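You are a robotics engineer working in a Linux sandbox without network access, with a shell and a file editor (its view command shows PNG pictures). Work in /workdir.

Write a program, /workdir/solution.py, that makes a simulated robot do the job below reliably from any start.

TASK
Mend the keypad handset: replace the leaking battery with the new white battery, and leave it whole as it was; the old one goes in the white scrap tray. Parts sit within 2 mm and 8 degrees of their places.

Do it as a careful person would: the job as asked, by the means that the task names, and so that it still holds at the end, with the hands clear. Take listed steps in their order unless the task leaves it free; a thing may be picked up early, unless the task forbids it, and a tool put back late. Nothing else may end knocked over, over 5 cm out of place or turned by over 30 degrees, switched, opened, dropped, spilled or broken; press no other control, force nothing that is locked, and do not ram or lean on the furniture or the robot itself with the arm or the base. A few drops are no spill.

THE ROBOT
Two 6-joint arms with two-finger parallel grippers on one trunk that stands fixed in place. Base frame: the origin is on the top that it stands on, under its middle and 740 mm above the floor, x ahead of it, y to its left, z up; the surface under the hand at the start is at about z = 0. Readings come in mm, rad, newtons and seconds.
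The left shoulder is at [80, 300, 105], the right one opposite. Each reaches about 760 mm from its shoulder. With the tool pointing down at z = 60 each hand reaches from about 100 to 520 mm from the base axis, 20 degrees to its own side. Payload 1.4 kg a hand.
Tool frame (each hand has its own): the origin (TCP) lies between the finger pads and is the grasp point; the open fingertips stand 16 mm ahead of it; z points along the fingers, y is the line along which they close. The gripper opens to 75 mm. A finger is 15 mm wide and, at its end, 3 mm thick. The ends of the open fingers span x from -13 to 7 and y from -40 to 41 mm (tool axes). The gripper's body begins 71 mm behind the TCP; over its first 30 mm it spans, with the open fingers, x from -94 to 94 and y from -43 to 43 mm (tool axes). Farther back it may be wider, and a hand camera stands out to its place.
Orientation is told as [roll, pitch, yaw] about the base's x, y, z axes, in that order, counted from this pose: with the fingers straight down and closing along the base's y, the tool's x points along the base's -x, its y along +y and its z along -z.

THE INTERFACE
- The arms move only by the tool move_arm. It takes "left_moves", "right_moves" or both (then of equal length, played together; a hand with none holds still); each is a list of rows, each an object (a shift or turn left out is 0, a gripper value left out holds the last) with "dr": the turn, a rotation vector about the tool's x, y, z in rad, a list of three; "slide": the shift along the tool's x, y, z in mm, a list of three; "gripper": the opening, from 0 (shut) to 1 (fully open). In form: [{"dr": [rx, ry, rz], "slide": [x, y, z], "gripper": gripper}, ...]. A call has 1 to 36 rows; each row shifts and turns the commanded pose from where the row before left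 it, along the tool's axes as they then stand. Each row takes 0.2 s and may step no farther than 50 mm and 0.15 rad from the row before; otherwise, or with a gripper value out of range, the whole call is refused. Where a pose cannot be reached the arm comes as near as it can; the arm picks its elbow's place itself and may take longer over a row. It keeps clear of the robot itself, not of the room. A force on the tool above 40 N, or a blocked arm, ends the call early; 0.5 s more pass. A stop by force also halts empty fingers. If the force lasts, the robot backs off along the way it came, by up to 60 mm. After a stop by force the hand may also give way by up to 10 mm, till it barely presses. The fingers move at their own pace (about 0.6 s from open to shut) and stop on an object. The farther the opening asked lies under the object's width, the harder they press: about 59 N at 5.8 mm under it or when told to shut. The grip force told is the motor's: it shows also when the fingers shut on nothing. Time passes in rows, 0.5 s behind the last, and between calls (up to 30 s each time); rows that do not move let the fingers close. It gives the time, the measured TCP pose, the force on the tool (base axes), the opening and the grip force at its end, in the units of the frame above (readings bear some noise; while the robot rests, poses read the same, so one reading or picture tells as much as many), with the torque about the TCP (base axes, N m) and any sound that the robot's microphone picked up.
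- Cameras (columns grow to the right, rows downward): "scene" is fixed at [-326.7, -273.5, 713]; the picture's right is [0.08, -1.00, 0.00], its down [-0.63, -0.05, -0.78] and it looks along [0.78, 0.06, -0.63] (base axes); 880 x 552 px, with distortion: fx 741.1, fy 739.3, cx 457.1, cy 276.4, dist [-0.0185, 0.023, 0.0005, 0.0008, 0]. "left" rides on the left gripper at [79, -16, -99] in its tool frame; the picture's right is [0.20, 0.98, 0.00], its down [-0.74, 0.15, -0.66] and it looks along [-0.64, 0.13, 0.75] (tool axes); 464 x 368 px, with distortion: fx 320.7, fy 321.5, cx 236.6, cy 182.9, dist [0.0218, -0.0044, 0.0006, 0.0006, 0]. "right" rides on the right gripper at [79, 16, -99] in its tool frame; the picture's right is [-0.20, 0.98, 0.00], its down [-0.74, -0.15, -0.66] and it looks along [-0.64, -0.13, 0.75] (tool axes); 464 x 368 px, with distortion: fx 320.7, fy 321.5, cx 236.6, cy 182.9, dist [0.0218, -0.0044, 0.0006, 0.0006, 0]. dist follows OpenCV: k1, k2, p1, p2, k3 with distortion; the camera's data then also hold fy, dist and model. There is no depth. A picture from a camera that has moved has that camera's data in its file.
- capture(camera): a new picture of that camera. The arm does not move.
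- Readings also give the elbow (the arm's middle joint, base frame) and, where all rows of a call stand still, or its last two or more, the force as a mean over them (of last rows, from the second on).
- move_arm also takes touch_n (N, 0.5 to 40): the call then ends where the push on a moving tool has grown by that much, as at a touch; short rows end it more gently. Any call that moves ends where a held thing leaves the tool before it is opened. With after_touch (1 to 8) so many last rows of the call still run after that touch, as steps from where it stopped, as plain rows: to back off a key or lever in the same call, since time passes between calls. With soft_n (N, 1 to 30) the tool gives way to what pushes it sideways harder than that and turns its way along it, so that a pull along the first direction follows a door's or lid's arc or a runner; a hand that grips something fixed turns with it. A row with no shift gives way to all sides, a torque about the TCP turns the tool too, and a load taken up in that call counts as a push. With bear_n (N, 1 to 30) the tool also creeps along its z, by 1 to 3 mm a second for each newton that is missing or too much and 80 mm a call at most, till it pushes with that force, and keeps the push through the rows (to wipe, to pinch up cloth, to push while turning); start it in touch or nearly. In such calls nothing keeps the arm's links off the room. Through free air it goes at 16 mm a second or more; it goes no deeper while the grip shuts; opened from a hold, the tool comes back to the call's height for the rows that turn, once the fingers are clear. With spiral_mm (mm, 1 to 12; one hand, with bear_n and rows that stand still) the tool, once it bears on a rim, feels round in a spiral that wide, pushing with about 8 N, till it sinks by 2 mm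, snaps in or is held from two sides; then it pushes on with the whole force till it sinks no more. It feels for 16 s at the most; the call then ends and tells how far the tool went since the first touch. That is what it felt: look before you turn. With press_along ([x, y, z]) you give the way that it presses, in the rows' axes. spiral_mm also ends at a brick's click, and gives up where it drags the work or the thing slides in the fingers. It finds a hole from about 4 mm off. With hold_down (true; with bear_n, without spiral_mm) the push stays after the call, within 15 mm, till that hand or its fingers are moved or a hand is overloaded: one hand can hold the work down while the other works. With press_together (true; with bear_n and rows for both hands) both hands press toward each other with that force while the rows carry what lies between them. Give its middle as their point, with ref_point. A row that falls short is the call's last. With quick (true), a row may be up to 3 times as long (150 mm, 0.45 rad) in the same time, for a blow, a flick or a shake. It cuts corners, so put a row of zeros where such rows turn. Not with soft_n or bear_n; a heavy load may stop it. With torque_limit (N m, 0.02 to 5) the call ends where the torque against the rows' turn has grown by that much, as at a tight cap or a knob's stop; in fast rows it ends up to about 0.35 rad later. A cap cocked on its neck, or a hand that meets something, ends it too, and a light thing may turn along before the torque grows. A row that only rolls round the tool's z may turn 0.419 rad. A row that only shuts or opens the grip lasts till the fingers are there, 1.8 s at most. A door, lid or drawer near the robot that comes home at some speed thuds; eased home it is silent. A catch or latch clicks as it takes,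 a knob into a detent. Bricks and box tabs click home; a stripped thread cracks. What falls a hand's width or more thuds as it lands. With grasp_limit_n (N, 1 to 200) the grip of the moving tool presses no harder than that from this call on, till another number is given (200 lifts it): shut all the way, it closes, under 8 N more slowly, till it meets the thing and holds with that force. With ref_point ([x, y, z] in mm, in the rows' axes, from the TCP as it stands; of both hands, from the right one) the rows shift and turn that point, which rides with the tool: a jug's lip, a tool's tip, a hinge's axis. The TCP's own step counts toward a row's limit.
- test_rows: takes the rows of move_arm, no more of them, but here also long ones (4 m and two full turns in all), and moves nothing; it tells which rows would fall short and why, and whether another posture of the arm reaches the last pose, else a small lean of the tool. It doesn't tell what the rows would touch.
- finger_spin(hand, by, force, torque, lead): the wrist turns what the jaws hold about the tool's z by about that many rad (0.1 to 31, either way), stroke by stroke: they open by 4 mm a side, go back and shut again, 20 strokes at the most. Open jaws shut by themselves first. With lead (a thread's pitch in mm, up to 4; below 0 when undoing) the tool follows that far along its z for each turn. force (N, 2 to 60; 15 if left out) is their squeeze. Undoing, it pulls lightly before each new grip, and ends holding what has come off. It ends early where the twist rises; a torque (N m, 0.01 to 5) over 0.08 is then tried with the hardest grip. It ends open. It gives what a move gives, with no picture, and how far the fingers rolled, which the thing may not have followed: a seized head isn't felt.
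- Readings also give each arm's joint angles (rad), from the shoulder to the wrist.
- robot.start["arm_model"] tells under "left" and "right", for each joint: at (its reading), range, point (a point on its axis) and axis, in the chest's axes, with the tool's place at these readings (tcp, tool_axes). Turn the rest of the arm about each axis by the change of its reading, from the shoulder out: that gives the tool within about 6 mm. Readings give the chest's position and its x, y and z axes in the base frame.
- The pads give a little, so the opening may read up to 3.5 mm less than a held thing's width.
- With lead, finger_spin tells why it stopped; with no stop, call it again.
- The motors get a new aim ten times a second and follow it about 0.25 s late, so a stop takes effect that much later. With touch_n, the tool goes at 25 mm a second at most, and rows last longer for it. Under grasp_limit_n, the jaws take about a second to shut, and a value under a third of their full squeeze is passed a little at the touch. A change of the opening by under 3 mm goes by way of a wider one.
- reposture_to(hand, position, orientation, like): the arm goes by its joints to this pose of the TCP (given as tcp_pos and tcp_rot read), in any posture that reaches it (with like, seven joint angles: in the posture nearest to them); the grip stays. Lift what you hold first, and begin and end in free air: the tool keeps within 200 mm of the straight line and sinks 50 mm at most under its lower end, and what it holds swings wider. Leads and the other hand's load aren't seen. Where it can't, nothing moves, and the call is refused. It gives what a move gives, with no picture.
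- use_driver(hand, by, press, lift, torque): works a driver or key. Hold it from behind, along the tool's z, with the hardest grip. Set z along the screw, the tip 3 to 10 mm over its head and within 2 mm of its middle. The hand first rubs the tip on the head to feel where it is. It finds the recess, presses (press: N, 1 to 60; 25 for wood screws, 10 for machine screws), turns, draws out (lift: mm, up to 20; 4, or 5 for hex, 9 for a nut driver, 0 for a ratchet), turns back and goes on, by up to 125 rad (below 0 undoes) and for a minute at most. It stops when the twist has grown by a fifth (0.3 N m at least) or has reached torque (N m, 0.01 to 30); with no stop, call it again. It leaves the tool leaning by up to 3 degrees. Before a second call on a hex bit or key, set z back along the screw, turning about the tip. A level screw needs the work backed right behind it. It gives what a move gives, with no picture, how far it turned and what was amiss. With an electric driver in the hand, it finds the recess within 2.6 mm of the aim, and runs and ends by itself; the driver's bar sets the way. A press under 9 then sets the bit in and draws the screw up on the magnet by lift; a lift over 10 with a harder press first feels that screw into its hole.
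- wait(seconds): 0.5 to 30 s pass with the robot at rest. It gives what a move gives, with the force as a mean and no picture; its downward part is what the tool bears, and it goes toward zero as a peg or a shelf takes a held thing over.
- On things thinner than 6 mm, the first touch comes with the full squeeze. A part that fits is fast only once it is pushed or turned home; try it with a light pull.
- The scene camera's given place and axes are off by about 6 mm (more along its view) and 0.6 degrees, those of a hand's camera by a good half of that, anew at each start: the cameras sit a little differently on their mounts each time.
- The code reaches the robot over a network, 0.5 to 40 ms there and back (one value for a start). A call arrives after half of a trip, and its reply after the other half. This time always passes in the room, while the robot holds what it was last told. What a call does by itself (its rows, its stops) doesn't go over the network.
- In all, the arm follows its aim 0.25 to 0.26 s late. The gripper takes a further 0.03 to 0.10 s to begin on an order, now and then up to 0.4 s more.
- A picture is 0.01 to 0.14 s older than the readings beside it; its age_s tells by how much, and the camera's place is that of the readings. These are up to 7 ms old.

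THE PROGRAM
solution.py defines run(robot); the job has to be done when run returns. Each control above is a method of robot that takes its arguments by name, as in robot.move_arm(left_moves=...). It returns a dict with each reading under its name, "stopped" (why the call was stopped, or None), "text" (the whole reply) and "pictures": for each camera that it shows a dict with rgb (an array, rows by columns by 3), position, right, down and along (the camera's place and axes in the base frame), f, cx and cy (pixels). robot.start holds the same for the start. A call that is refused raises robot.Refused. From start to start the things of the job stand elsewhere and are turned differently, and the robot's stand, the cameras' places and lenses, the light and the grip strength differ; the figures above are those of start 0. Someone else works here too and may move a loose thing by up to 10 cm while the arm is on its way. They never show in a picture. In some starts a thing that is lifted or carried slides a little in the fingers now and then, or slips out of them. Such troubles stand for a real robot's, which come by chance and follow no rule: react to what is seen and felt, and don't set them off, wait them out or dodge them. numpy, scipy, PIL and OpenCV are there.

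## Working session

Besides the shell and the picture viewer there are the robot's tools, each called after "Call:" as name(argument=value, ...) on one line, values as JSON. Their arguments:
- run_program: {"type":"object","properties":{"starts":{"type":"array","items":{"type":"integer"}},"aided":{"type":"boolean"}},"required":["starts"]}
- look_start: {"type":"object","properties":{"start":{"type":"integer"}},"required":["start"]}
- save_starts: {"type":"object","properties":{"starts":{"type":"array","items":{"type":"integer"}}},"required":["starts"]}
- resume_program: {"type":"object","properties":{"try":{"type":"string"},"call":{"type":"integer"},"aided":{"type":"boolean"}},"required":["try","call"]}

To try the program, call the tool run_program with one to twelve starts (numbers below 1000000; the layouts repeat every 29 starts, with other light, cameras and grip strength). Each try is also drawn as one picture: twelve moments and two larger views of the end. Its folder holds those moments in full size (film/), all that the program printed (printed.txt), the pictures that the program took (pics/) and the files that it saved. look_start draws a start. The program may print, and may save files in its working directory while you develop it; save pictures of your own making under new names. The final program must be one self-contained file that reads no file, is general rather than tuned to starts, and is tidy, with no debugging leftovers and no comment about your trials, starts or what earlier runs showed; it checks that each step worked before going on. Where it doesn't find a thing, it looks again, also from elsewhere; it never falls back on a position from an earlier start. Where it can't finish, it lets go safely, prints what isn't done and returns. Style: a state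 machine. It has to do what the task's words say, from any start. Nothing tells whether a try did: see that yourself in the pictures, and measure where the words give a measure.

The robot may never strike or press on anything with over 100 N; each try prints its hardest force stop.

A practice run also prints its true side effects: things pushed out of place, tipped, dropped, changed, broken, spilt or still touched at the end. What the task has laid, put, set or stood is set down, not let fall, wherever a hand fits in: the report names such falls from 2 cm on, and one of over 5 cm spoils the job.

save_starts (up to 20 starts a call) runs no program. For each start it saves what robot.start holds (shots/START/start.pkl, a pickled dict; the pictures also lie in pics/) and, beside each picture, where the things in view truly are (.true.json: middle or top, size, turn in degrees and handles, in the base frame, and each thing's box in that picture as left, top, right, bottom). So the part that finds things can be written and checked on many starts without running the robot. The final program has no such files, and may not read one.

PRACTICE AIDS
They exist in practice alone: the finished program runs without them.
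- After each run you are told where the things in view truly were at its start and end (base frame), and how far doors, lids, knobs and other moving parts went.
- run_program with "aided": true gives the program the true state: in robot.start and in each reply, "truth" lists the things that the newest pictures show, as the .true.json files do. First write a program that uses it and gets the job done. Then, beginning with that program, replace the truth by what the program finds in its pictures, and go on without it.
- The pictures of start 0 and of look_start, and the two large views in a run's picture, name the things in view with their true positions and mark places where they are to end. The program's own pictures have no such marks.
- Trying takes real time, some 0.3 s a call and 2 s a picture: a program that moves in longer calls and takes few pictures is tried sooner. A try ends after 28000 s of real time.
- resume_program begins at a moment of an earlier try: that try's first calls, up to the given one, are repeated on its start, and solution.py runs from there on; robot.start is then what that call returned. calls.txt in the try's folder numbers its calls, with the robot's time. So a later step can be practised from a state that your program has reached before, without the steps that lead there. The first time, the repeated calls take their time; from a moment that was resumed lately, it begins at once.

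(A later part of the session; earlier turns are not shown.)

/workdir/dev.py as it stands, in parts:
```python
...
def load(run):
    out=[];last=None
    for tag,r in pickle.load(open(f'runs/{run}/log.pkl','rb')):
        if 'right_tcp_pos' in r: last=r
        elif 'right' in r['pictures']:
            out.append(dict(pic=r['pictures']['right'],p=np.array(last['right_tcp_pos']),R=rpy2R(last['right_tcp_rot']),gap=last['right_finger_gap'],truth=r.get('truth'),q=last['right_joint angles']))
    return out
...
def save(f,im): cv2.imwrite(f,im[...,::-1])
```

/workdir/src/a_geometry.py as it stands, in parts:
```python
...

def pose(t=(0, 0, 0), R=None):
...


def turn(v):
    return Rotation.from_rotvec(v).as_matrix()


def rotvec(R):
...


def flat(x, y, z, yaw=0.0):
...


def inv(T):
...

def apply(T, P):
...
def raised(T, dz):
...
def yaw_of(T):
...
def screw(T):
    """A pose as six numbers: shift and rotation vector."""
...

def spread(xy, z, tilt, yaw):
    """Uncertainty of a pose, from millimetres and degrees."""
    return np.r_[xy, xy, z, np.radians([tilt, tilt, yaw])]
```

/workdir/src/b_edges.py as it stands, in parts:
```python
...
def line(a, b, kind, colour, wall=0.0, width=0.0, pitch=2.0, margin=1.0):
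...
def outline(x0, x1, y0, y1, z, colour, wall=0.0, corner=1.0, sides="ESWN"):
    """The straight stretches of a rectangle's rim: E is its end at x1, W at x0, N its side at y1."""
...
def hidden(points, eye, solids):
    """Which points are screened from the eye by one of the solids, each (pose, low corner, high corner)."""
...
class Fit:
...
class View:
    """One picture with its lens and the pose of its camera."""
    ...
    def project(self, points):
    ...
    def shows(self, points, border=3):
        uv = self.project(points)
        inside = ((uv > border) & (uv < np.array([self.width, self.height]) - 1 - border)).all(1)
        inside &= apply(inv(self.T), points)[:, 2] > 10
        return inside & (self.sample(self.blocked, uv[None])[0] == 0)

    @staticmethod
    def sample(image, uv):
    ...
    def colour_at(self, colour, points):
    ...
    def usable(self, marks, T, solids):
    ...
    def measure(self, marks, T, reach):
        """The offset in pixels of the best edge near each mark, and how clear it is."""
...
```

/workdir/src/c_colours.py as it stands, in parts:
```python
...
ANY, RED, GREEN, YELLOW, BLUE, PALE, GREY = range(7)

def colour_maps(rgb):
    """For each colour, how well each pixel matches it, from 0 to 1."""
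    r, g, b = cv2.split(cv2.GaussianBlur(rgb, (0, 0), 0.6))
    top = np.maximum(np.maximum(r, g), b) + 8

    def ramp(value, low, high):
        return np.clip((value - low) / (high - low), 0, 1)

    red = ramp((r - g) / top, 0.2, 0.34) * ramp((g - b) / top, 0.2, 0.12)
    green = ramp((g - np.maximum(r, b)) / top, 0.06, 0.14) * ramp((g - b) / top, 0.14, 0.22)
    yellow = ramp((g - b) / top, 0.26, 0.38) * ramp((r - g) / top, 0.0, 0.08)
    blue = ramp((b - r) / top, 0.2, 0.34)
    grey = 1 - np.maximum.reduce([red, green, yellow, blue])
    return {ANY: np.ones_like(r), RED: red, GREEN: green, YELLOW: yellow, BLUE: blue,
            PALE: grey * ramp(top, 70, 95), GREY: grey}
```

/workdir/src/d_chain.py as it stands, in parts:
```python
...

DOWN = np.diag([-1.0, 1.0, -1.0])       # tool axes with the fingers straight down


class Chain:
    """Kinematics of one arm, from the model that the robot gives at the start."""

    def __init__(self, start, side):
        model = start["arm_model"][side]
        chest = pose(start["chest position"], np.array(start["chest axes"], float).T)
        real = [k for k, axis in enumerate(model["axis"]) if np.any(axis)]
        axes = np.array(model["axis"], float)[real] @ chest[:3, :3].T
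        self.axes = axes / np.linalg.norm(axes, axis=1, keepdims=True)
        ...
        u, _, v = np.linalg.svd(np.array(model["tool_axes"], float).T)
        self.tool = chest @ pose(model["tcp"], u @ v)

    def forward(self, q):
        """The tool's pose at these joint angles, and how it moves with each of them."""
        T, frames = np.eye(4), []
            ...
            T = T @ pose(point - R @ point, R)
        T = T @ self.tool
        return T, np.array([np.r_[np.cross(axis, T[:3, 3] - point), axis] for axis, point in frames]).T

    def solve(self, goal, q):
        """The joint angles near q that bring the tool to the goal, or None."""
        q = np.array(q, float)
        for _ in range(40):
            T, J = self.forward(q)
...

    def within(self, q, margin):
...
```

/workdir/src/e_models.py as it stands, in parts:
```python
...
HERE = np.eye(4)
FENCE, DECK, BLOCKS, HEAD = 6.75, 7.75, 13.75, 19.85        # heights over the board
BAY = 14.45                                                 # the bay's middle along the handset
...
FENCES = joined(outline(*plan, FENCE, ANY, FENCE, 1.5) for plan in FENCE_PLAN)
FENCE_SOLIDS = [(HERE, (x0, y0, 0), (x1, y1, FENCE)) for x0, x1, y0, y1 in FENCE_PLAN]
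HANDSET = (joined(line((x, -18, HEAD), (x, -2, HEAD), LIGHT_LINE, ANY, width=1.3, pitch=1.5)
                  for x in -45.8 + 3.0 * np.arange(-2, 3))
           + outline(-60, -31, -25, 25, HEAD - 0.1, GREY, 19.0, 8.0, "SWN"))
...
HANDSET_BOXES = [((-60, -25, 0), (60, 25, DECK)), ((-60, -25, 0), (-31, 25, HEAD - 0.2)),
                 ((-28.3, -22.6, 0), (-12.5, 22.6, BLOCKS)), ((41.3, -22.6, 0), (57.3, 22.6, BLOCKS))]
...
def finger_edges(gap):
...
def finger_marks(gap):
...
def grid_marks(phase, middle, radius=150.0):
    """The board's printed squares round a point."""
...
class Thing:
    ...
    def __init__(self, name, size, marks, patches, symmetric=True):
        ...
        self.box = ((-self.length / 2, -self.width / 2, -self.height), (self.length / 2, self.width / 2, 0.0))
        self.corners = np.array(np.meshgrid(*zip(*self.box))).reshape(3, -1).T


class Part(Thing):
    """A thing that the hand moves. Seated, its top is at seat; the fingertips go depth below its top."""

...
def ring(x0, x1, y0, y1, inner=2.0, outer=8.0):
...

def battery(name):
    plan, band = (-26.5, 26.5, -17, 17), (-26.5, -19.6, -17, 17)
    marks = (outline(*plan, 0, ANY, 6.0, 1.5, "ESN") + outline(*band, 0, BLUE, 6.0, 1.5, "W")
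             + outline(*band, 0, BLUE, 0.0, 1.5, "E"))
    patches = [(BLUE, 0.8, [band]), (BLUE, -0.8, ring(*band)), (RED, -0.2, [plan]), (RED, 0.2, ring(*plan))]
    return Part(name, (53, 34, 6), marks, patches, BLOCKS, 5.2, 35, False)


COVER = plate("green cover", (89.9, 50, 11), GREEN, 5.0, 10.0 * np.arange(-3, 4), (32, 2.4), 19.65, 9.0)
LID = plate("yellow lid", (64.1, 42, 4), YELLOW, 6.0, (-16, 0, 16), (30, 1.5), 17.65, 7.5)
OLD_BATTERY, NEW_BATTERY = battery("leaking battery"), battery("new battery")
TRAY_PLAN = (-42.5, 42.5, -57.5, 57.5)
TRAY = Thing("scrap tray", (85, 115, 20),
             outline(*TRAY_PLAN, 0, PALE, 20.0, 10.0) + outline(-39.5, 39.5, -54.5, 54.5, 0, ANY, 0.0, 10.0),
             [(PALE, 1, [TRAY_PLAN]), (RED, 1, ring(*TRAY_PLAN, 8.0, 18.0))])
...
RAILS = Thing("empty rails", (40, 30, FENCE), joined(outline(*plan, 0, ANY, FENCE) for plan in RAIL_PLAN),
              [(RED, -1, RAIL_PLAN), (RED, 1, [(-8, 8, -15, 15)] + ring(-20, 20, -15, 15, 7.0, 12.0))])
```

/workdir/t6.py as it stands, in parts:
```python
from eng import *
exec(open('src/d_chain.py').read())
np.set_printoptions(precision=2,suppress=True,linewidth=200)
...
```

```bash
cd /workdir; python3 - <<'EOF'
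import re
p='src/a_geometry.py'; s=open(p).read()
s=s.replace("    return Rotation.from_rotvec(v).as_matrix()","    return cv2.Rodrigues(np.array(v, float))[0]")
s=s.replace('''def spread(xy''','''def apart(a, b):
    """How far two poses are from each other: level distance, height and angle."""
    shift = a[:3, 3] - b[:3, 3]
    return float(np.hypot(*shift[:2])), float(abs(shift[2])), float(np.linalg.norm(rotvec(inv(a) @ b)))


def close(a, b, xy, z, degrees):
    return bool(np.all(np.array(apart(a, b)) <= (xy, z, np.radians(degrees))))


def spread(xy''')
open(p,'w').write(s)
p='src/c_colours.py'; s=open(p).read()
s=s.replace('''def colour_maps(rgb):
    """For each colour, how well each pixel matches it, from 0 to 1."""
    r, g, b = cv2.split(cv2.GaussianBlur(rgb, (0, 0), 0.6))
''','''def colour_maps(rgb):
    """For each colour, how well each pixel matches it, from 0 to 1. The red board sets the white balance."""
    r, g, b = cv2.split(cv2.GaussianBlur(rgb, (0, 0), 0.6))
    board = (r > 1.5 * g) & (r > 1.3 * b) & (g < 1.5 * b) & (r > 50) & (r < 240)
    if board.mean() > 0.05:
        g, b = (c * np.float32(0.42 / np.median(c[board] / r[board])) for c in (g, b))
''')
open(p,'w').write(s)
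p='src/d_chain.py'; s=open(p).read()
s=s.replace('''DOWN = np.diag([-1.0, 1.0, -1.0])       # tool axes with the fingers straight down
''','''SIDE = "right"
DOWN = np.diag([-1.0, 1.0, -1.0])       # tool axes with the fingers straight down
TIP = pose((0, 0, 16), DOWN)            # the hand's frame: between the fingertips, x ahead and z up
''')
s=s.replace("def __init__(self, start, side):","def __init__(self, start):").replace('[side]','[SIDE]')
s=s.replace("self.tool = chest @ pose(model[\"tcp\"], u @ v)","self.real, self.hand = real, chest @ pose(model[\"tcp\"], u @ v) @ TIP").replace("T @ self.tool","T @ self.hand")
s=s.replace("The tool's pose","The hand's pose").replace("bring the tool","bring the hand").replace("range(40)","range(25)")
open(p,'w').write(s)
p='src/b_edges.py'; s=open(p).read()
s=s.replace('''        return inside & (self.sample(self.blocked, uv[None])[0] == 0)
''','''        column, row = np.rint(uv * inside[:, None]).astype(int).T
        return inside & (self.blocked[row, column] == 0)

    def block(self, points):
        """Leaves out what lies behind the body with these corners."""
        hull = cv2.convexHull(self.project(points).astype(np.int32))
        cv2.fillConvexPoly(self.blocked, hull, 1)
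        cv2.polylines(self.blocked, [hull], True, 1, 5)

    def from_above(self, colours, z):
        """Colour maps as seen on a level plane over the board, and where they are known."""
        points = np.c_[RASTER, np.full(len(RASTER), z)]
        known = self.shows(points) & (np.linalg.norm(points - self.T[:3, 3], axis=1) < 420)
        uv = self.project(points).reshape(CELLS, CELLS, 2)
        return {c: self.sample(self.colours[c], uv) for c in colours}, known.reshape(CELLS, CELLS)
''')
s=s.replace('''FAINT = ''','''CELL, CELLS = 2.0, 281                             # the raster on which things are sought
RASTER = CELL * (np.mgrid[:CELLS, :CELLS].reshape(2, -1).T - CELLS // 2)
FAINT = ''')
open(p,'w').write(s)
EOF
cat > src/f_arm.py <<'EOF'
# ---------------------------------------------------------------- moving the arm

class Trouble(Exception):
    """The job cannot go on."""


class Arm:
    """Moves the hand, in poses as the motors read them. Each soft joint is aimed ahead by its lag."""

    STIFFNESS = 1000.0 * np.array([80, 170, 85, 10, 10, 10])        # N mm per rad

    def __init__(self, robot):
        self.robot, self.chain = robot, Chain(robot.start)
        self.lag = np.array([[4, 8, 8, 5, 7, 5], [-5, -14, -6, -10, -7, -7]]) / 1000.0      # going up, going down
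        self.sounds = []
        self.read(robot.start)
        self.aim = self.q

    def read(self, reply):
        R = Rotation.from_euler("xyz", reply[SIDE + "_tcp_rot"]).as_matrix()
        self.pose = pose(reply[SIDE + "_tcp_pos"], R @ DOWN) @ TIP
        coarse = np.array(reply[SIDE + "_joint angles"])[self.chain.real]
        fine = self.chain.solve(self.pose, coarse)
        self.q = coarse if fine is None else fine
        self.gap, self.force = reply[SIDE + "_finger_gap"], np.array(reply[SIDE + "_wrist_force"])
        self.stopped = reply["stopped"]
        self.sounds += [line for line in reply["text"].splitlines() if line.startswith("heard")]
        if self.stopped:
            self.aim = self.q

    def heard(self, sound):
        return any(sound in line for line in self.sounds)

    def send(self, aims, gap=None, **options):
        """Plays a list of joint aims as rows."""
        rows, last = [], self.aim
        for aim in aims:
            before = self.chain.forward(last)[0] @ inv(TIP)
            whole = screw(inv(before) @ self.chain.forward(aim)[0] @ inv(TIP))
            count = 1 + int(max(np.linalg.norm(whole[:3]) / 40, np.linalg.norm(whole[3:]) / 0.13))
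            for share in np.arange(1, count + 1) / count:
                after = self.chain.forward(last + (aim - last) * share)[0] @ inv(TIP)
                step, before = screw(inv(before) @ after), after
                rows.append({"slide": step[:3].tolist(), "dr": step[3:].tolist()})
            last = aim
        if gap is not None:
            rows[0]["gripper"] = float(np.clip(gap / 75.0, 0, 1))
        self.aim = last
        for first in range(0, len(rows), 36):
            self.read(self.robot.move_arm(**{SIDE + "_moves": rows[first:first + 36]}, **options))
            if self.stopped:
                break

    def joints(self, goal, q=None, lean=0.5):
        """Joint angles for a pose. Far out, where the wrist cannot hold it upright, the hand leans."""
        x, y, _ = goal[:3, 3] - self.chain.points[0]
        axis = np.array([y, -x, 0]) / np.hypot(x, y)
        for angle in np.arange(0, lean + 0.01, 0.025):
            found = self.chain.solve(pose(goal[:3, 3], turn(axis * angle) @ goal[:3, :3]), self.q if q is None else q)
            if self.chain.within(found, 0.04):
                return found
        return None

    def move(self, goal, gap=None, pace=20.0):
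        """Takes the hand along a straight line through free air."""
        ends = np.array([np.r_[T[:3, 3], Rotation.from_matrix(T[:3, :3]).as_euler("xyz")] for T in (self.pose, goal)])
        way = ends[1] - ends[0]
        count = 1 + int(max(np.linalg.norm(way[:3]) / pace, np.linalg.norm(way[3:]) / 0.1))
        path = [self.q]
        for stop in np.linspace(*ends, count + 1)[1:]:
            path.append(self.joints(pose(stop[:3], Rotation.from_euler("xyz", stop[3:]).as_matrix()), path[-1]))
            if path[-1] is None:
                raise Trouble("a place is out of the arm's reach")
        steps = np.diff(path, axis=0)
        drive = np.clip(steps / 0.0015, -1, 1)
        aims = path[1:] + self.lag.mean(0) + drive * (self.lag[0] - self.lag[1]) / 2
        if count == 1:
            further = self.aim + 0.6 * steps[0]
            aims[0] = np.where((np.abs(drive[0]) == 1) & ((further - aims[0]) * drive[0] > 0), further, aims[0])
        self.send(aims, gap)
        if not self.stopped:
            for lag, sign in zip(self.lag, (1, -1)):
                moved = (sign * steps[-1] > 0.003) & (sign * (self.q - path[-2]) > 0.003)
                lag += 0.25 * moved * np.clip(self.aim - self.q - lag, -0.005, 0.005)

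    def push(self, force, torque=(0, 0, 0), at=None, rows=1):
        """Aims the joints so that the hand, where it is, bears on what it touches with about this load."""
        q = self.q if at is None else self.joints(at)
        load = self.chain.forward(q)[1].T @ np.r_[force, 1000.0 * np.array(torque)] / self.STIFFNESS
        aim = q + self.lag.mean(0) + load
        self.send(np.linspace(self.aim, aim, rows + 1)[1:])

    def shift(self, way=(0, 0, 0), yaw=0.0, rows=1):
        """Moves the aim itself, whether or not the hand follows."""
        T = self.chain.forward(self.aim)[0]
        aim = self.joints(pose(T[:3, 3] + way, turn((0, 0, yaw)) @ T[:3, :3]), self.aim)
        if aim is None:
            raise Trouble("a place is out of the arm's reach")
        self.send(np.linspace(self.aim, aim, rows + 1)[1:])

    def grip(self, gap, squeeze=None):
        self.send([self.aim], gap, **({} if squeeze is None else {"grasp_limit_n": squeeze}))
EOF
cat > src/g_eyes.py <<'EOF'
# ---------------------------------------------------------------- seeing with the hand's camera

class Eyes:
    """Keeps the hand's true pose over the board, and finds things there."""

    def __init__(self, robot, arm):
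        self.robot, self.arm = robot, arm
        self.mount = inv(arm.pose) @ View(robot.start["pictures"][SIDE]).T
        self.fixes = [(arm.pose, raised(arm.pose, -9.0))]       # pairs of read and true pose
        self.heading = np.eye(3)                                # from the base's axes to the board's
        self.phase = None                                       # of the board's squares
        self.solids = []
        self.clear = np.zeros((CELLS, CELLS), bool)

    @property
    def hand(self):
        (read, true), now = self.fixes[-1], self.arm.pose
        return pose(true[:3, 3] + self.heading @ (now - read)[:3, 3], true[:3, :3] @ read[:3, :3].T @ now[:3, :3])

    def as_read(self, goal):
        read, true = self.fixes[-1]
        return pose(read[:3, 3] + self.heading.T @ (goal - true)[:3, 3], read[:3, :3] @ true[:3, :3].T @ goal[:3, :3])

    def fix(self, hand):
        """Notes where the hand truly is, and learns from all such notes how the board is turned."""
        self.fixes.append((self.arm.pose, hand))
        read, true = (np.array([T[0, 3] + 1j * T[1, 3] for T in poses]) for poses in zip(*self.fixes))
        moves = np.vdot(read - read.mean(), true - true.mean())
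        self.heading = turn((0, 0, np.angle(moves + 600 * np.exp(1j * yaw_of(hand @ inv(self.arm.pose))))))

    def rebase(self, frame):
        """From now on all is told in this frame."""
        hand, self.fixes = inv(frame) @ self.hand, []
        self.fix(hand)

    def calibrate(self):
        """Finds how the camera sits on the hand from the open fingers in its picture."""
        view = self.capture()
        view.T = self.mount
        fit = view.fit(finger_marks(self.arm.gap), HERE, spread(4, 4, 0.3, 0.3), reach=30)
        if fit.share > 0.75:
            self.mount = inv(fit.T) @ self.mount
        return fit.share > 0.75

    def capture(self):
        view = View(self.robot.capture(camera=SIDE)["pictures"][SIDE])
        view.T = self.hand @ self.mount
        view.blocked[int(0.82 * view.height):] = 1
        return view

    def look(self, carried=None):
        """A new picture, with the camera placed by the board's squares and the nest."""
        view, hand = self.capture(), self.hand
        for edge in finger_edges(self.arm.gap):
            inner = edge[:2] * (1, 0, 1) + edge[3] * (0, 1, 0)
            view.block(apply(hand, np.r_[edge[1:6], inner[1:]]))
            view.block(apply(hand, np.r_[edge[[0, 1, 5, 6]], inner, edge[[0, 6]] + (0, 0, 18)]))
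        if self.phase is not None:
            fingers = view.blocked.copy()
            if carried is not None:
                view.block(apply(hand, carried))
            self.place(view)
            colours, known = view.from_above([RED], 0.0)
            known[known] = ~hidden(np.c_[RASTER, np.zeros(len(RASTER))][known.ravel()], view.T[:3, 3], self.solids)
            self.clear[known] = colours[RED][known] > 0.3
            view.blocked = fingers
        return view

    def place(self, view):
        hand, guess = self.hand, view.T
        moved, _, turned = apart(hand, self.fixes[-1][1])
        doubt = min(1.2 + 0.02 * moved + 2.0 * turned, 4.0)
        pivot = flat(hand[0, 3], hand[1, 3], 0)
        grid = grid_marks(self.phase, hand[:2, 3])
        board = cv2.erode(view.colours[RED], np.ones((7, 7)))
        for reach in (int(5 * doubt) + 2, 0):
            on_board = view.sample(board, view.project(grid.at)[None])[0] > 0.5
            near = np.linalg.norm(grid.at - view.T[:3, 3], axis=1) < 300
            marks = (grid[on_board & near] + FENCES).moved(inv(pivot))
            fit = view.fit(marks, pivot, spread(doubt, 1.5, 0.7, 0.6), self.solids, reach)
            view.T = pivot @ inv(fit.T) @ view.T
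        view.placed = fit.share > 0.45 and fit.seen > 80
        if view.placed:
            self.fix(view.T @ inv(self.mount))
        else:
            view.T = guess

    @staticmethod
    def sweep(view, thing, z, count=3):
        """The poses at this height at which the thing's colours match the picture best."""
        colours, known = view.from_above({colour for colour, _, _ in thing.patches}, z)
        half = int(max(np.abs(plans).max() for _, _, plans in thing.patches) * 1.3 / CELL)
        offsets = CELL * (np.mgrid[:2 * half + 1, :2 * half + 1].transpose(1, 2, 0) - half)
        yaws = np.radians(np.arange(-90, 90, 7.5) if thing.symmetric else np.arange(-180, 180, 7.5))
        scores = np.zeros((len(yaws), CELLS, CELLS), np.float32)
        for score, yaw in zip(scores, yaws):
            x, y = (offsets @ turn((0, 0, yaw))[:2, :2]).transpose(2, 0, 1)
            kernels = dict.fromkeys(colours, 0.0)
            for colour, weight, plans in thing.patches:
                inside = np.any([(x >= x0) & (x <= x1) & (y >= y0) & (y <= y1) for x0, x1, y0, y1 in plans], axis=0)
                kernels[colour] = kernels[colour] + weight * inside / inside.sum()
            for colour, kernel in kernels.items():
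                score += cv2.filter2D((colours[colour] - 0.5) * known, -1, kernel, borderType=cv2.BORDER_CONSTANT)
        best, found = scores.max(0).ravel(), []
        while len(found) < count and best.max() > 0.3:
            cell = best.argmax()
            found.append(flat(*RASTER[cell], z, yaws[scores.reshape(len(yaws), -1)[:, cell].argmax()]))
            best[np.linalg.norm(RASTER - RASTER[cell], axis=1) < 0.7 * thing.width] = 0
        return found

    def spot(self, view, thing, heights):
        """The best fit of the thing anywhere in the picture, lying level at one of these heights."""
        eye, fits = view.T[:3, 3], [Fit(HERE, 0.0, 0)]
        middle = np.mean(heights) - thing.height / 3
        for rough in self.sweep(view, thing, middle):
            for z in heights:
                guess = pose(eye + (rough[:3, 3] - eye) * (eye[2] - z) / (eye[2] - middle), rough[:3, :3])
                doubt = 2.0 + thing.height / 5
                fit = view.fit(thing.marks, guess, spread(doubt, 0.7, 0.5, 4), reach=int(5 * doubt))
                if fit.seen > 0.35 * len(thing.marks.at) and thing.matches(view, fit.T):
                    fits.append(fit)
        return max(fits, key=lambda fit: fit.share)
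EOF
python3 - <<'EOF'
p='/workdir/src/e_models.py'; s=open(p).read()
s=s.replace('''        self.corners = np.array(np.meshgrid(*zip(*self.box))).reshape(3, -1).T
''','''        self.corners = np.array(np.meshgrid(*zip(*self.box))).reshape(3, -1).T

    def matches(self, view, T):
        return True
''')
s=s.replace('''def battery(name):
    plan, band = (-26.5, 26.5, -17, 17), (-26.5, -19.6, -17, 17)
    marks = (outline(*plan, 0, ANY, 6.0, 1.5, "ESN") + outline(*band, 0, BLUE, 6.0, 1.5, "W")
             + outline(*band, 0, BLUE, 0.0, 1.5, "E"))
    patches = [(BLUE, 0.8, [band]), (BLUE, -0.8, ring(*band)), (RED, -0.2, [plan]), (RED, 0.2, ring(*plan))]
    return Part(name, (53, 34, 6), marks, patches, BLOCKS, 5.2, 35, False)
''','''class Battery(Part):
    """Both batteries have a blue band at their contacts; the leaking one has brown stains."""

    def __init__(self, name, stained):
        plan, band = (-26.5, 26.5, -17, 17), (-26.5, -19.6, -17, 17)
        marks = (outline(*plan, 0, ANY, 6.0, 1.5, "ESN") + outline(*band, 0, BLUE, 6.0, 1.5, "W")
                 + outline(*band, 0, BLUE, 0.0, 1.5, "E"))
        patches = [(BLUE, 0.8, [band]), (BLUE, -0.8, ring(*band)), (RED, -0.2, [plan]), (RED, 0.2, ring(*plan))]
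        super().__init__(name, (53, 34, 6), marks, patches, BLOCKS, 5.0, 35, False)
        self.stained = stained

    def matches(self, view, T):
        face = apply(T, np.mgrid[-16:24:1.5, -14:15:1.5, 0:1].reshape(3, -1).T)
        face = face[view.shows(face)]
        return len(face) > 100 and (np.mean(view.colour_at(GREY, face) < 0.5) > 0.08) == self.stained
''')
s=s.replace('battery("leaking battery"), battery("new battery")','Battery("leaking battery", True), Battery("new battery", False)')
open(p,'w').write(s)
EOF
cat > eng.py <<'EOF'
for _f in ('head','a_geometry','c_colours','b_edges','d_chain','e_models','f_arm','g_eyes'): exec(open(f'/workdir/src/{_f}.py').read())
import pickle,time
from dev import load, save
from lib import R2rpy
def draw(v,sets,s=3,crop=None,gamma=0.75):
    im=cv2.resize((255*(v.rgb/255)**gamma).astype(np.uint8),None,fx=s,fy=s,interpolation=cv2.INTER_CUBIC)
    for marks,T,solids in sets:
        u=v.usable(marks,T,solids)
        if not len(u.at): continue
        off,cl,_=v.measure(u,T,2)
        for p,o,c in zip(v.project(apply(T,u.at)),off,cl):
            cv2.circle(im,tuple(np.round((p+.5)*s-.5).astype(int)),1,(0,255,255) if abs(o)<.8 and c>.25 else (255,0,255),-1)
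    if crop: im=im[crop[1]*s:crop[3]*s,crop[0]*s:crop[2]*s]
    return im
def fmt(T): return '(%.2f %.2f %.2f | %.1f %.1f %.1f)'%(*T[:3,3],*np.degrees(Rotation.from_matrix(T[:3,:3]).as_euler('xyz')))
EOF
cat > t10.py <<'EOF'
from eng import *
class R:
    def __init__(s,st,run):
        s.start=pickle.load(open(f'shots/{st}/start.pkl','rb')); s.log=[r for t,r in pickle.load(open(f'runs/{run}/log.pkl','rb'))]; s.i=-1
    def step(s,arm):
        s.i+=1
        while 'right_tcp_pos' in s.log[s.i]: arm.read(s.log[s.i]); s.i+=1
    def capture(s,camera): return s.log[s.i]
ims=[]
for st in [0,1,2,4,10,12,17,26,34]:
    r=R(st,f'015_start{st}'); arm=Arm(r); e=Eyes(r,arm); r.step(arm); t=time.time()
    print(st,e.calibrate()); e.rebase(flat(300,-150,0))
    v=e.look(); c=e.sweep(v,COVER,COVER.seat-3)
    M=FENCES+HANDSET+COVER.marks.moved(flat(BAY,0,COVER.seat))
    fits=[v.fit(M,T@flat(0,0,0,a)@flat(-BAY,0,-COVER.seat+3),spread(4,4,2.5,4),reach=24) for T in c for a in (0,np.pi)]
    print([(fmt(f.T),round(f.share,2)) for f in fits]); f=max(fits,key=lambda f:f.share); e.rebase(f.T)
    r.step(arm); v=e.look(); 
    e.solids=FENCE_SOLIDS+[(HERE,*b) for b in HANDSET_BOXES]+[(flat(BAY,0,COVER.seat-.3),*COVER.box)]
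    f=v.fit(M,HERE,spread(3,3,1.5,1.5),e.solids,reach=16); print(fmt(f.T),f.share); e.rebase(f.T); v.T=e.hand@e.mount
    g=v.fit(grid_marks((0,0),(0,0),100),HERE,spread(7,.1,.1,.2),e.solids,reach=26); print('grid',fmt(g.T),g.share); e.phase=g.T[:2,3]
    for k in range(2,7):
        r.step(arm); h=e.hand; v=e.look(); print(k,v.placed,fmt(h),fmt(e.hand),np.degrees(yaw_of(e.heading)).round(1))
        for th,hs in ((TRAY,[20]),(RAILS,[FENCE]),(NEW_BATTERY,[6,12.75]),(OLD_BATTERY,[6,12.75]),(LID,[4,10.75]),(COVER,[11,19.65])):
            f=e.spot(v,th,hs)
            if f.share>.3: print('     ',th.name,fmt(f.T),round(f.share,2),f.seen,len(th.marks.at))
    print(time.time()-t); ims.append(e.clear)
save('v/m.png',np.repeat((np.hstack(ims)*255).astype(np.uint8)[...,None],3,2))
EOF
python3 t10.py
```

```text
0 True
[('(55.40 -14.46 -1.31 | -0.5 2.2 1.3)', 0.84), ('(84.42 -13.82 -2.88 | 0.7 -2.8 -178.8)', 0.59), ('(95.80 -13.55 -1.70 | -0.6 -3.8 1.4)', 0.33), ('(115.27 -12.89 -3.40 | -0.3 -0.7 -178.6)', 0.3), ('(25.90 -15.35 -0.95 | -0.7 -2.2 2.3)', 0.43), ('(54.85 -14.49 -1.34 | 0.8 -1.5 -178.6)', 0.47)]
(0.40 0.60 0.43 | 0.7 0.4 -0.1) 0.8991097922848664
grid (-0.89 -0.37 -0.05 | 0.0 0.0 0.1) 0.33043478260869563
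2 True (8.10 0.62 38.01 | -0.9 -5.3 -1.5) (7.14 1.11 38.29 | -0.7 -5.7 -1.5) -0.9
      scrap tray (145.90 -0.01 20.36 | -0.3 -0.1 -0.6) 0.57 286 312
      empty rails (93.00 12.56 6.91 | 0.1 0.1 3.6) 0.46 68 68
      green cover (14.39 -0.12 19.34 | -0.0 -0.2 0.0) 1.0 199 199
3 True (106.60 5.01 57.21 | 0.5 -16.5 -1.2) (115.02 7.38 59.40 | 1.1 -16.2 -1.4) 0.1
      scrap tray (156.46 -0.28 19.84 | -0.0 -0.2 -0.2) 0.53 253 312
      empty rails (97.74 33.23 6.59 | 0.1 0.0 0.3) 0.68 34 68
4 True (-127.15 4.02 46.56 | 0.1 -3.6 -1.0) (-125.27 4.55 43.17 | 0.1 -3.9 -1.2) -0.1
      empty rails (-132.97 9.85 6.77 | -0.0 -0.0 0.0) 0.96 68 68
      new battery (-131.40 -79.61 13.25 | -0.3 0.0 0.0) 0.99 100 100
      leaking battery (-177.45 -79.67 13.08 | 0.2 0.2 180.0) 0.68 56 100
      green cover (22.92 -0.02 19.93 | -0.1 -0.0 -0.2) 0.99 199 199
5 True (-128.84 -76.16 35.76 | -0.3 -3.2 -1.6) (-128.37 -78.70 36.16 | -0.9 -3.5 -1.3) 0.6
      empty rails (-133.02 9.90 6.72 | -0.1 -0.0 -0.1) 0.73 44 68
      new battery (-131.58 -80.07 13.39 | -0.1 0.2 -0.0) 0.99 100 100
      leaking battery (-177.64 -80.14 13.28 | 0.0 0.2 -180.0) 0.79 56 100
6 True (-49.55 81.36 46.26 | -0.2 -4.0 -1.1) (-48.95 83.32 45.42 | 0.4 -3.6 -1.3) 0.2
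      empty rails (106.97 1.88 7.09 | 0.0 0.0 -0.9) 0.43 54 68
      new battery (-32.82 0.25 6.15 | -0.1 0.0 -145.1) 0.47 59 100
24.570894241333008
1 True
[('(63.35 -9.39 1.41 | -0.4 -1.6 -1.7)', 0.86), ('(92.77 -10.35 1.49 | 0.7 1.3 178.2)', 0.56), ('(103.46 -10.43 3.94 | -0.3 -7.6 -1.3)', 0.32), ('(124.75 -10.24 -3.52 | -0.7 -4.8 179.0)', 0.29), ('(31.33 -8.26 2.38 | -1.1 3.8 -2.3)', 0.46), ('(63.77 -9.43 1.25 | 0.7 1.5 178.3)', 0.39)]
(0.76 -0.41 -1.32 | -0.1 0.1 -0.1) 0.9864864864864865
grid (-9.65 -0.06 -0.06 | 0.1 0.0 -0.0) 0.6958762886597938
2 True (6.00 -3.41 39.33 | 0.0 -1.3 1.7) (6.28 -3.81 39.49 | -0.4 -1.7 1.6) 1.4
      scrap tray (145.21 -2.68 21.10 | 0.2 0.0 -0.2) 0.48 186 312
      empty rails (58.05 -8.29 6.84 | -0.0 0.0 -89.7) 0.34 53 68
      green cover (14.54 0.11 19.72 | 0.0 -0.1 -0.0) 0.92 199 199
3 True (108.84 3.83 59.86 | 0.6 -13.0 1.9) (107.36 1.57 58.97 | 0.6 -12.8 2.1) 0.4
      scrap tray (149.68 0.00 19.54 | -0.4 1.2 -0.5) 0.52 247 312
      empty rails (88.32 0.01 7.21 | -0.1 -0.3 -0.4) 0.62 68 68
4 True (-137.38 -3.39 44.69 | -0.0 0.5 2.0) (-133.66 -3.47 45.18 | -0.3 0.3 1.5) 0.4
      empty rails (-177.74 10.01 6.79 | 0.0 -0.0 0.1) 1.0 34 68
      new battery (-140.49 -79.07 13.82 | -0.5 -0.1 -0.0) 0.96 98 100
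      leaking battery (-186.29 -79.32 12.89 | -0.0 0.1 -180.0) 0.51 69 100
      green cover (14.25 0.09 19.81 | -0.1 0.0 -0.2) 1.0 153 199
5 True (-139.01 -83.81 36.28 | -0.9 1.2 1.5) (-141.03 -81.03 36.75 | -0.4 1.1 1.8) 0.1
      scrap tray (-122.81 -207.67 20.00 | -0.0 0.0 -90.0) 0.34 114 312
      empty rails (-141.74 10.09 6.66 | -0.1 0.1 -0.1) 0.75 63 68
      new battery (-140.55 -79.74 13.76 | -0.1 0.1 -0.1) 0.98 100 100
      leaking battery (-186.32 -79.61 13.01 | 0.0 0.1 180.0) 0.49 69 100
6 True (-58.71 77.91 46.35 | 0.6 -0.1 1.7) (-57.04 73.75 45.69 | -0.0 0.0 1.6) -0.0
      empty rails (127.08 42.16 6.87 | -0.0 -0.0 -90.0) 0.72 29 68
      leaking battery (-27.68 141.31 12.64 | -0.0 0.0 92.8) 0.38 52 100
      green cover (14.44 0.21 19.96 | -0.1 -0.1 0.1) 1.0 83 199
24.12074899673462
2 True
[('(62.29 -1.47 4.22 | 1.6 -2.4 1.0)', 0.82), ('(91.46 -1.02 4.97 | -1.4 1.9 -179.1)', 0.55), ('(91.99 -1.06 4.85 | 1.2 -0.4 0.7)', 0.35), ('(122.01 -1.44 1.76 | -0.9 -4.2 179.7)', 0.3), ('(40.96 -1.73 4.61 | 0.9 2.9 0.5)', 0.55), ('(61.72 -1.51 4.06 | -1.3 2.9 -178.9)', 0.46)]
(-0.90 -0.31 0.25 | 0.4 1.1 -0.4) 0.7071428571428572
grid (-8.76 0.38 -0.05 | 0.0 0.0 0.2) 0.4676470588235294
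2 True (9.10 -6.63 36.56 | -2.8 -1.3 -1.1) (8.42 -5.66 39.09 | -2.0 -1.0 -1.1) 0.1
      scrap tray (147.76 0.30 20.18 | 0.2 0.1 -0.2) 0.52 133 312
      empty rails (34.11 -49.18 6.88 | 0.0 0.0 -89.8) 0.45 40 68
      green cover (15.56 -0.10 19.45 | 0.1 -0.3 0.2) 0.99 199 199
3 True (111.30 -2.18 57.05 | -0.9 -12.5 -0.4) (110.01 -0.10 54.80 | -0.7 -11.8 -0.7) 1.2
      scrap tray (148.72 0.49 19.83 | 0.1 -0.3 0.0) 0.58 280 312
      empty rails (89.20 0.44 7.45 | -0.1 -0.5 -1.1) 0.65 51 68
4 True (-136.44 -6.84 42.62 | -1.3 1.7 -0.9) (-131.09 -6.15 43.46 | -2.3 0.4 -1.2) 1.0
      empty rails (-140.83 10.57 6.84 | -0.0 -0.1 -0.0) 0.91 68 68
      new battery (-139.41 -78.91 13.34 | -0.3 0.0 -0.1) 1.0 91 100
      leaking battery (-185.45 -78.87 13.13 | 0.2 0.1 179.9) 0.61 62 100
      green cover (15.26 0.32 19.79 | -0.0 0.1 -0.2) 1.0 133 199
5 True (-134.25 -86.93 34.36 | -3.1 1.5 -1.4) (-139.63 -82.75 35.67 | -2.4 2.3 -1.1) 0.3
      empty rails (-140.83 10.62 6.66 | -0.0 -0.0 0.0) 0.88 43 68
      new battery (-139.27 -79.28 13.20 | -0.1 0.3 -0.1) 0.92 100 100
      leaking battery (-185.33 -79.46 13.20 | 0.0 0.1 -179.7) 0.64 64 100
6 True (-56.28 75.61 45.27 | -1.4 1.0 -0.6) (-51.48 70.17 44.08 | -2.1 0.2 -0.9) 0.1
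      empty rails (39.36 14.50 6.96 | 0.0 0.1 -23.9) 0.35 68 68
      green cover (15.61 0.36 19.76 | -0.1 -0.1 0.1) 1.0 99 199
24.069044589996338
4 True
[('(62.57 2.96 4.60 | 3.7 -2.4 -2.3)', 0.86), ('(91.96 1.77 5.17 | -3.5 2.1 177.8)', 0.57), ('(93.30 1.67 4.44 | 3.1 0.4 -2.2)', 0.34), ('(122.76 0.73 1.62 | -2.8 -4.0 178.2)', 0.3), ('(32.34 4.27 5.29 | 3.1 5.7 -3.1)', 0.44), ('(62.03 2.95 4.38 | -3.5 2.9 177.8)', 0.47)]
(0.59 -0.98 -0.75 | 0.0 0.4 -0.4) 0.7790697674418605
grid (10.70 -0.13 -0.08 | 0.0 0.0 0.1) 0.599483204134367
2 True (8.62 -5.94 36.94 | -4.1 -0.4 2.4) (8.30 -6.50 38.26 | -3.8 -0.4 2.3) 2.0
      scrap tray (146.29 0.43 20.76 | 0.1 -0.0 -0.1) 0.53 154 312
      empty rails (143.97 -80.81 6.75 | 0.1 0.0 -89.2) 0.5 34 68
      green cover (14.85 0.10 19.92 | -0.2 0.2 -0.2) 0.98 199 199
3 True (110.39 1.88 58.54 | -2.9 -12.0 2.7) (109.01 0.29 55.64 | -2.9 -11.7 2.3) 1.2
      scrap tray (151.08 0.01 19.80 | 0.1 -0.3 0.0) 0.78 275 312
      empty rails (89.73 43.86 6.69 | -0.1 0.0 -1.2) 0.69 32 68
4 True (-134.58 -10.59 40.84 | -3.7 2.0 2.1) (-128.51 -11.79 42.74 | -4.0 0.7 2.4) 1.6
      empty rails (-141.37 10.06 6.74 | -0.1 -0.1 -0.0) 0.81 68 68
      new battery (-139.68 -79.60 13.00 | -0.1 0.1 -0.1) 1.0 98 100
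      leaking battery (-185.83 -79.37 13.17 | 0.2 0.2 180.0) 0.67 60 100
      green cover (14.92 -0.04 19.56 | 0.0 0.1 -0.1) 1.0 169 199
5 True (-131.39 -91.58 32.54 | -4.3 2.1 2.1) (-137.27 -87.10 34.08 | -3.6 3.2 2.3) 0.9
      empty rails (-141.37 10.10 6.76 | -0.1 -0.1 -0.1) 0.8 41 68
      new battery (-139.74 -79.87 13.04 | -0.0 0.1 -0.0) 0.99 100 100
      leaking battery (-183.01 -79.63 5.82 | -0.0 -0.1 180.0) 0.61 61 100
6 True (-58.76 72.35 44.58 | -2.6 1.6 2.7) (-52.27 66.94 43.02 | -3.4 0.3 2.4) 0.5
      empty rails (-47.31 -4.90 6.62 | -0.0 -0.0 -37.0) 0.43 63 68
      green cover (15.13 -0.07 19.61 | -0.0 0.0 0.0) 1.0 96 199
24.844775915145874
10 True
[('(55.94 -16.23 -2.05 | -0.7 2.0 -3.6)', 0.86), ('(84.72 -18.05 -3.28 | 0.9 -2.7 176.3)', 0.59), ('(95.71 -18.73 -2.55 | -0.7 -1.6 -3.6)', 0.29), ('(124.29 -20.72 0.22 | 0.6 3.8 176.1)', 0.2), ('(26.50 -14.41 -1.41 | -0.8 -2.6 -2.8)', 0.54), ('(55.27 -16.17 -1.90 | 1.0 -1.2 176.5)', 0.51)]
(0.40 0.72 0.80 | 0.3 0.2 -0.1) 0.8043478260869565
grid (2.05 -0.39 -0.05 | -0.0 0.0 0.1) 0.27648578811369506
2 True (7.69 3.13 39.06 | -0.5 -5.0 3.6) (6.77 1.21 39.17 | -0.3 -5.4 3.6) 2.3
      scrap tray (-14.34 -117.74 20.92 | 0.1 -1.1 -56.7) 0.51 136 312
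      empty rails (14.22 -44.94 6.99 | 0.0 0.1 89.3) 0.49 53 68
      green cover (14.31 -0.07 19.63 | -0.2 0.1 -0.2) 0.92 199 199
3 True (107.13 9.25 57.80 | 0.6 -16.3 3.5) (98.70 5.65 59.86 | 0.1 -16.2 3.6) 0.4
4 True (-144.08 2.96 44.90 | -0.2 -3.2 4.0) (-142.87 6.00 42.65 | 1.0 -3.3 3.8) -0.2
      empty rails (-150.02 9.82 6.67 | -0.0 -0.1 0.1) 0.99 68 68
      new battery (-148.37 -79.80 13.03 | -0.1 0.1 -0.0) 1.0 100 100
      leaking battery (-194.51 -79.67 13.10 | 0.2 0.2 180.0) 0.73 55 100
      green cover (5.78 0.01 20.04 | -0.1 0.1 -0.3) 1.0 199 199
5 True (-147.93 -74.94 33.75 | 0.4 -2.7 3.3) (-146.86 -77.83 34.19 | -0.2 -3.0 3.5) -0.1
      scrap tray (-23.49 -119.53 20.92 | 0.8 -0.5 -57.3) 0.65 175 312
      empty rails (-150.07 9.81 6.75 | -0.1 -0.2 0.0) 0.76 68 68
      new battery (-148.39 -80.17 12.97 | -0.1 0.2 -0.0) 0.85 100 100
      leaking battery (-194.39 -80.46 12.99 | -0.0 -0.0 -179.4) 0.62 65 100
6 True (-65.73 77.90 46.09 | 0.5 -3.8 3.8) (-67.23 80.56 45.54 | 1.3 -3.3 3.6) 0.1
      empty rails (-64.11 3.55 6.50 | 0.0 0.0 0.0) 0.38 68 68
      new battery (-53.41 3.91 12.68 | -0.1 0.0 -142.1) 0.4 67 100
25.343432903289795
12 True
[('(63.75 -11.77 1.86 | -2.0 -1.5 2.2)', 0.89), ('(93.10 -10.79 1.97 | 2.3 1.2 -177.9)', 0.63), ('(103.03 -10.45 3.34 | -2.7 -5.2 2.2)', 0.32), ('(124.93 -9.74 -2.83 | 2.3 -4.8 -178.0)', 0.31), ('(33.61 -12.88 2.77 | -1.9 5.9 1.9)', 0.45), ('(64.10 -11.82 1.69 | 2.2 1.5 -177.7)', 0.43)]
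(0.26 -0.58 -1.07 | 0.0 0.7 0.0) 0.7886178861788617
grid (4.09 -0.14 -0.09 | 0.1 -0.0 0.0) 0.41203703703703703
2 True (6.02 -2.57 38.40 | 1.5 -1.7 -2.6) (0.12 -1.77 38.96 | 1.5 -1.7 -2.7) -1.7
      scrap tray (141.64 -2.49 20.26 | -0.6 -0.2 0.7) 0.44 147 312
      empty rails (86.48 -17.76 6.98 | -0.1 0.0 -2.9) 0.48 64 68
      green cover (8.48 -0.02 19.48 | -0.1 -0.2 0.0) 1.0 199 199
3 True (101.35 0.13 58.91 | 2.5 -13.1 -2.8) (101.34 3.78 58.57 | 3.1 -13.1 -2.4) 0.2
      scrap tray (139.99 -0.44 21.19 | -0.1 0.2 -0.2) 0.57 253 312
      empty rails (85.02 46.23 6.71 | -0.0 0.0 -11.9) 0.38 32 68
4 True (-143.15 -0.95 43.60 | 2.3 0.3 -1.6) (-142.58 -1.19 42.47 | 1.4 0.5 -2.5) 0.2
      empty rails (-183.97 9.88 6.64 | 0.0 0.1 0.2) 1.0 34 68
      new battery (-146.40 -79.52 13.10 | -0.2 0.0 -0.0) 0.97 89 100
      leaking battery (-192.50 -79.46 13.08 | 0.2 0.1 180.0) 0.55 66 100
      green cover (8.54 0.02 19.55 | 0.1 0.0 0.1) 0.97 132 199
5 True (-145.49 -82.16 35.27 | 0.8 1.2 -2.8) (-146.60 -79.43 35.57 | 1.2 0.7 -2.6) -0.3
      empty rails (-190.64 -77.69 6.69 | -0.0 0.0 -0.4) 0.85 34 68
      new battery (-146.67 -79.72 13.52 | -0.2 0.2 -0.1) 1.0 100 100
      leaking battery (-192.69 -79.71 13.36 | 0.1 0.2 180.0) 0.74 69 100
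6 True (-63.94 78.28 43.67 | 2.3 -0.5 -2.3) (-63.44 74.06 43.84 | 1.6 0.2 -2.4) -0.2
      empty rails (-59.13 -9.84 6.70 | 0.0 0.1 -45.5) 0.4 68 68
      green cover (8.46 0.01 19.77 | -0.1 -0.1 0.1) 1.0 88 199
26.203659057617188
17 True
[('(58.99 -1.84 1.98 | 2.9 -0.1 -1.6)', 0.85), ('(88.50 -2.70 1.30 | -2.7 -0.2 178.4)', 0.62), ('(99.97 -3.00 3.27 | 2.6 -6.2 -1.5)', 0.29), ('(119.70 -4.34 -3.27 | -1.8 -6.2 177.7)', 0.3), ('(30.05 -1.04 0.81 | 2.7 -5.0 -1.6)', 0.49), ('(58.55 -1.85 1.93 | -2.8 1.2 178.4)', 0.46)]
(0.18 -0.98 -0.62 | 0.2 0.2 -0.4) 0.8530259365994236
grid (-0.40 -0.39 -0.15 | 0.0 0.0 0.1) 0.4639175257731959
2 True (9.28 -2.86 37.46 | -3.6 -2.8 2.0) (8.33 -3.21 38.02 | -3.6 -2.9 1.8) 1.7
      scrap tray (145.35 0.46 20.79 | -0.0 -0.0 -0.0) 0.59 181 312
      empty rails (94.19 -15.86 7.00 | -0.1 0.0 -5.8) 0.62 68 68
      green cover (14.31 0.01 19.75 | -0.3 0.1 -0.2) 0.99 199 199
3 True (110.63 4.86 58.50 | -2.7 -14.4 2.4) (118.66 3.89 58.15 | -2.6 -14.2 1.8) 0.9
      scrap tray (158.77 -0.74 20.90 | -0.1 0.2 -0.2) 0.78 260 312
      empty rails (98.15 43.39 6.68 | -0.1 0.0 -1.1) 0.78 32 68
4 True (-127.94 -5.22 42.35 | -3.1 -0.3 1.8) (-122.07 -6.70 41.40 | -3.0 -1.6 2.3) 1.3
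      empty rails (-168.43 9.68 6.56 | 0.0 0.1 0.3) 1.0 34 68
      new battery (-130.76 -79.88 12.93 | -0.1 0.1 -0.0) 0.99 99 100
      leaking battery (-176.93 -79.73 13.10 | 0.2 0.2 -180.0) 0.59 64 100
      green cover (23.78 -0.14 19.77 | -0.1 0.1 -0.1) 1.0 153 199
5 True (-121.95 -86.86 34.10 | -3.6 -0.8 1.7) (-127.21 -85.71 34.90 | -3.6 0.2 1.9) 1.4
      empty rails (-132.43 9.55 6.80 | -0.1 -0.0 -0.9) 0.77 35 68
      new battery (-130.89 -80.16 12.98 | -0.0 0.1 -0.0) 1.0 100 100
      leaking battery (-177.04 -80.09 13.10 | 0.0 0.2 179.9) 0.76 63 100
6 True (-51.01 74.98 44.00 | -2.7 -1.0 2.4) (-44.60 72.71 43.21 | -2.7 -2.0 2.0) 0.8
      empty rails (128.53 33.94 6.27 | -0.0 0.0 -92.7) 0.71 38 68
      new battery (-32.16 -0.56 12.26 | -0.1 0.0 -142.8) 0.42 73 100
      green cover (24.02 -0.24 19.66 | -0.0 0.1 0.0) 1.0 93 199
23.635467290878296
26 True
[('(63.18 -13.32 0.91 | -2.4 -1.4 2.0)', 0.87), ('(92.40 -12.40 1.12 | 2.6 1.0 -178.1)', 0.57), ('(103.40 -12.00 0.84 | -2.2 0.1 2.0)', 0.36), ('(122.66 -11.32 -2.59 | 1.8 -5.0 -178.3)', 0.38), ('(33.61 -14.50 -0.07 | -2.5 -2.4 2.5)', 0.53), ('(62.53 -13.35 0.81 | 2.7 2.0 -177.7)', 0.54)]
(0.05 -0.71 -0.61 | 0.5 0.2 0.2) 0.9049079754601227
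grid (10.55 -0.41 -0.16 | -0.0 0.1 0.1) 0.8381201044386423
2 True (8.40 -0.42 39.24 | 1.4 -1.5 -2.4) (8.00 0.10 39.61 | 1.6 -1.9 -2.4) -1.8
      scrap tray (147.29 0.08 20.62 | 0.4 -1.1 0.3) 0.68 193 312
      green cover (14.96 -0.13 19.47 | -0.1 0.0 -0.0) 0.99 199 199
3 True (108.81 1.54 59.18 | 2.8 -13.1 -3.0) (108.66 4.27 58.37 | 3.4 -13.1 -2.4) -0.4
      scrap tray (149.14 -0.26 19.51 | -0.1 0.4 -0.1) 0.69 242 312
      empty rails (103.52 64.91 6.73 | -0.0 0.0 -43.8) 0.35 34 68
4 True (-136.29 2.60 43.49 | 2.6 0.4 -1.0) (-136.30 1.08 43.92 | 1.6 0.5 -2.0) -0.1
      empty rails (-177.51 9.72 6.58 | 0.0 0.1 0.2) 1.0 34 68
      new battery (-139.73 -79.94 12.85 | -0.0 0.1 -0.0) 1.0 91 100
      leaking battery (-185.90 -79.71 13.11 | 0.1 0.2 180.0) 0.7 56 100
      green cover (14.45 -0.11 19.80 | -0.1 0.2 -0.2) 1.0 149 199
5 True (-142.53 -80.42 34.12 | 0.8 1.4 -2.3) (-142.12 -77.85 34.24 | 1.4 0.8 -2.1) -0.3
      empty rails (-141.56 9.84 6.77 | -0.1 -0.1 -0.1) 0.8 60 68
      new battery (-139.87 -80.14 12.93 | -0.0 0.2 -0.0) 0.99 100 100
      leaking battery (-186.08 -80.17 13.24 | -0.0 0.2 -179.9) 0.82 61 100
6 True (-57.72 81.68 45.84 | 2.5 -0.4 -1.9) (-57.82 77.59 45.21 | 1.7 0.4 -2.1) -0.3
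      empty rails (97.19 -1.38 6.94 | -0.1 -0.0 -2.9) 0.52 61 68
      green cover (14.93 -0.33 19.62 | 0.0 -0.0 0.0) 1.0 76 199
20.603501558303833
34 True
[('(58.98 -22.95 -1.10 | -2.7 1.0 -4.1)', 0.84), ('(88.39 -25.11 -2.36 | 2.8 -1.3 176.0)', 0.61), ('(98.33 -25.45 -0.88 | -2.3 -2.0 -3.3)', 0.32), ('(125.94 -24.98 -14.67 | -2.6 -5.3 -179.5)', 0.32), ('(29.85 -21.18 -1.48 | -2.7 -4.0 -2.6)', 0.47), ('(58.51 -22.94 -1.16 | 2.7 0.0 176.1)', 0.44)]
(0.02 1.77 1.17 | -0.1 0.4 0.1) 0.8676056338028169
grid (-4.31 -0.36 -0.05 | -0.0 0.0 0.1) 0.44321329639889195
2 True (6.57 5.98 36.70 | 2.1 -4.2 3.5) (11.72 4.19 36.99 | 2.2 -4.6 3.5) 2.6
      scrap tray (153.01 -0.44 20.13 | 0.2 -1.0 -0.2) 0.64 242 312
      empty rails (98.47 -17.45 6.95 | 0.1 0.0 -10.8) 0.51 68 68
      green cover (20.19 -0.15 19.38 | 0.0 -0.2 0.0) 0.99 199 199
3 True (110.58 12.22 54.62 | 3.3 -15.5 2.8) (111.27 6.87 56.60 | 2.6 -15.7 3.5) -0.3
      scrap tray (153.09 -0.34 19.77 | 0.1 -0.2 -0.1) 0.57 274 312
      empty rails (93.69 -0.29 6.91 | -0.1 -0.1 -0.3) 0.75 63 68
      new battery (182.06 50.63 13.27 | 0.0 -0.0 -60.3) 0.3 56 100
      leaking battery (191.06 55.76 6.50 | -0.1 -0.0 -59.2) 0.4 53 100
4 True (-129.40 9.74 46.55 | 2.4 -2.8 4.4) (-131.97 12.29 44.66 | 3.6 -2.0 3.9) -0.8
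      empty rails (-172.34 9.83 6.59 | -0.0 0.1 -0.1) 1.0 34 68
      new battery (-134.85 -79.57 13.32 | -0.3 -0.1 0.0) 0.98 89 100
      leaking battery (-180.76 -79.79 12.79 | -0.0 0.1 -179.9) 0.62 47 100
      green cover (19.72 -0.09 19.83 | -0.1 0.1 -0.2) 1.0 150 199
5 True (-136.13 -72.16 36.06 | 2.9 -1.4 3.7) (-131.73 -74.76 35.32 | 2.6 -2.6 3.6) -0.2
      empty rails (-136.51 9.83 6.82 | -0.0 -0.1 0.1) 0.74 65 68
      new battery (-134.81 -80.15 12.99 | -0.0 0.1 -0.0) 1.0 100 100
      leaking battery (-181.00 -80.22 13.17 | -0.0 0.2 -179.9) 0.79 62 100
6 True (-53.66 82.90 42.72 | 3.3 -3.3 3.7) (-56.87 84.23 42.97 | 3.7 -1.8 3.6) -0.2
      empty rails (20.82 54.80 6.62 | 0.1 -0.0 89.7) 0.45 38 68
      new battery (-39.44 2.94 13.20 | 0.2 0.0 -139.9) 0.41 66 100
22.333746671676636
```

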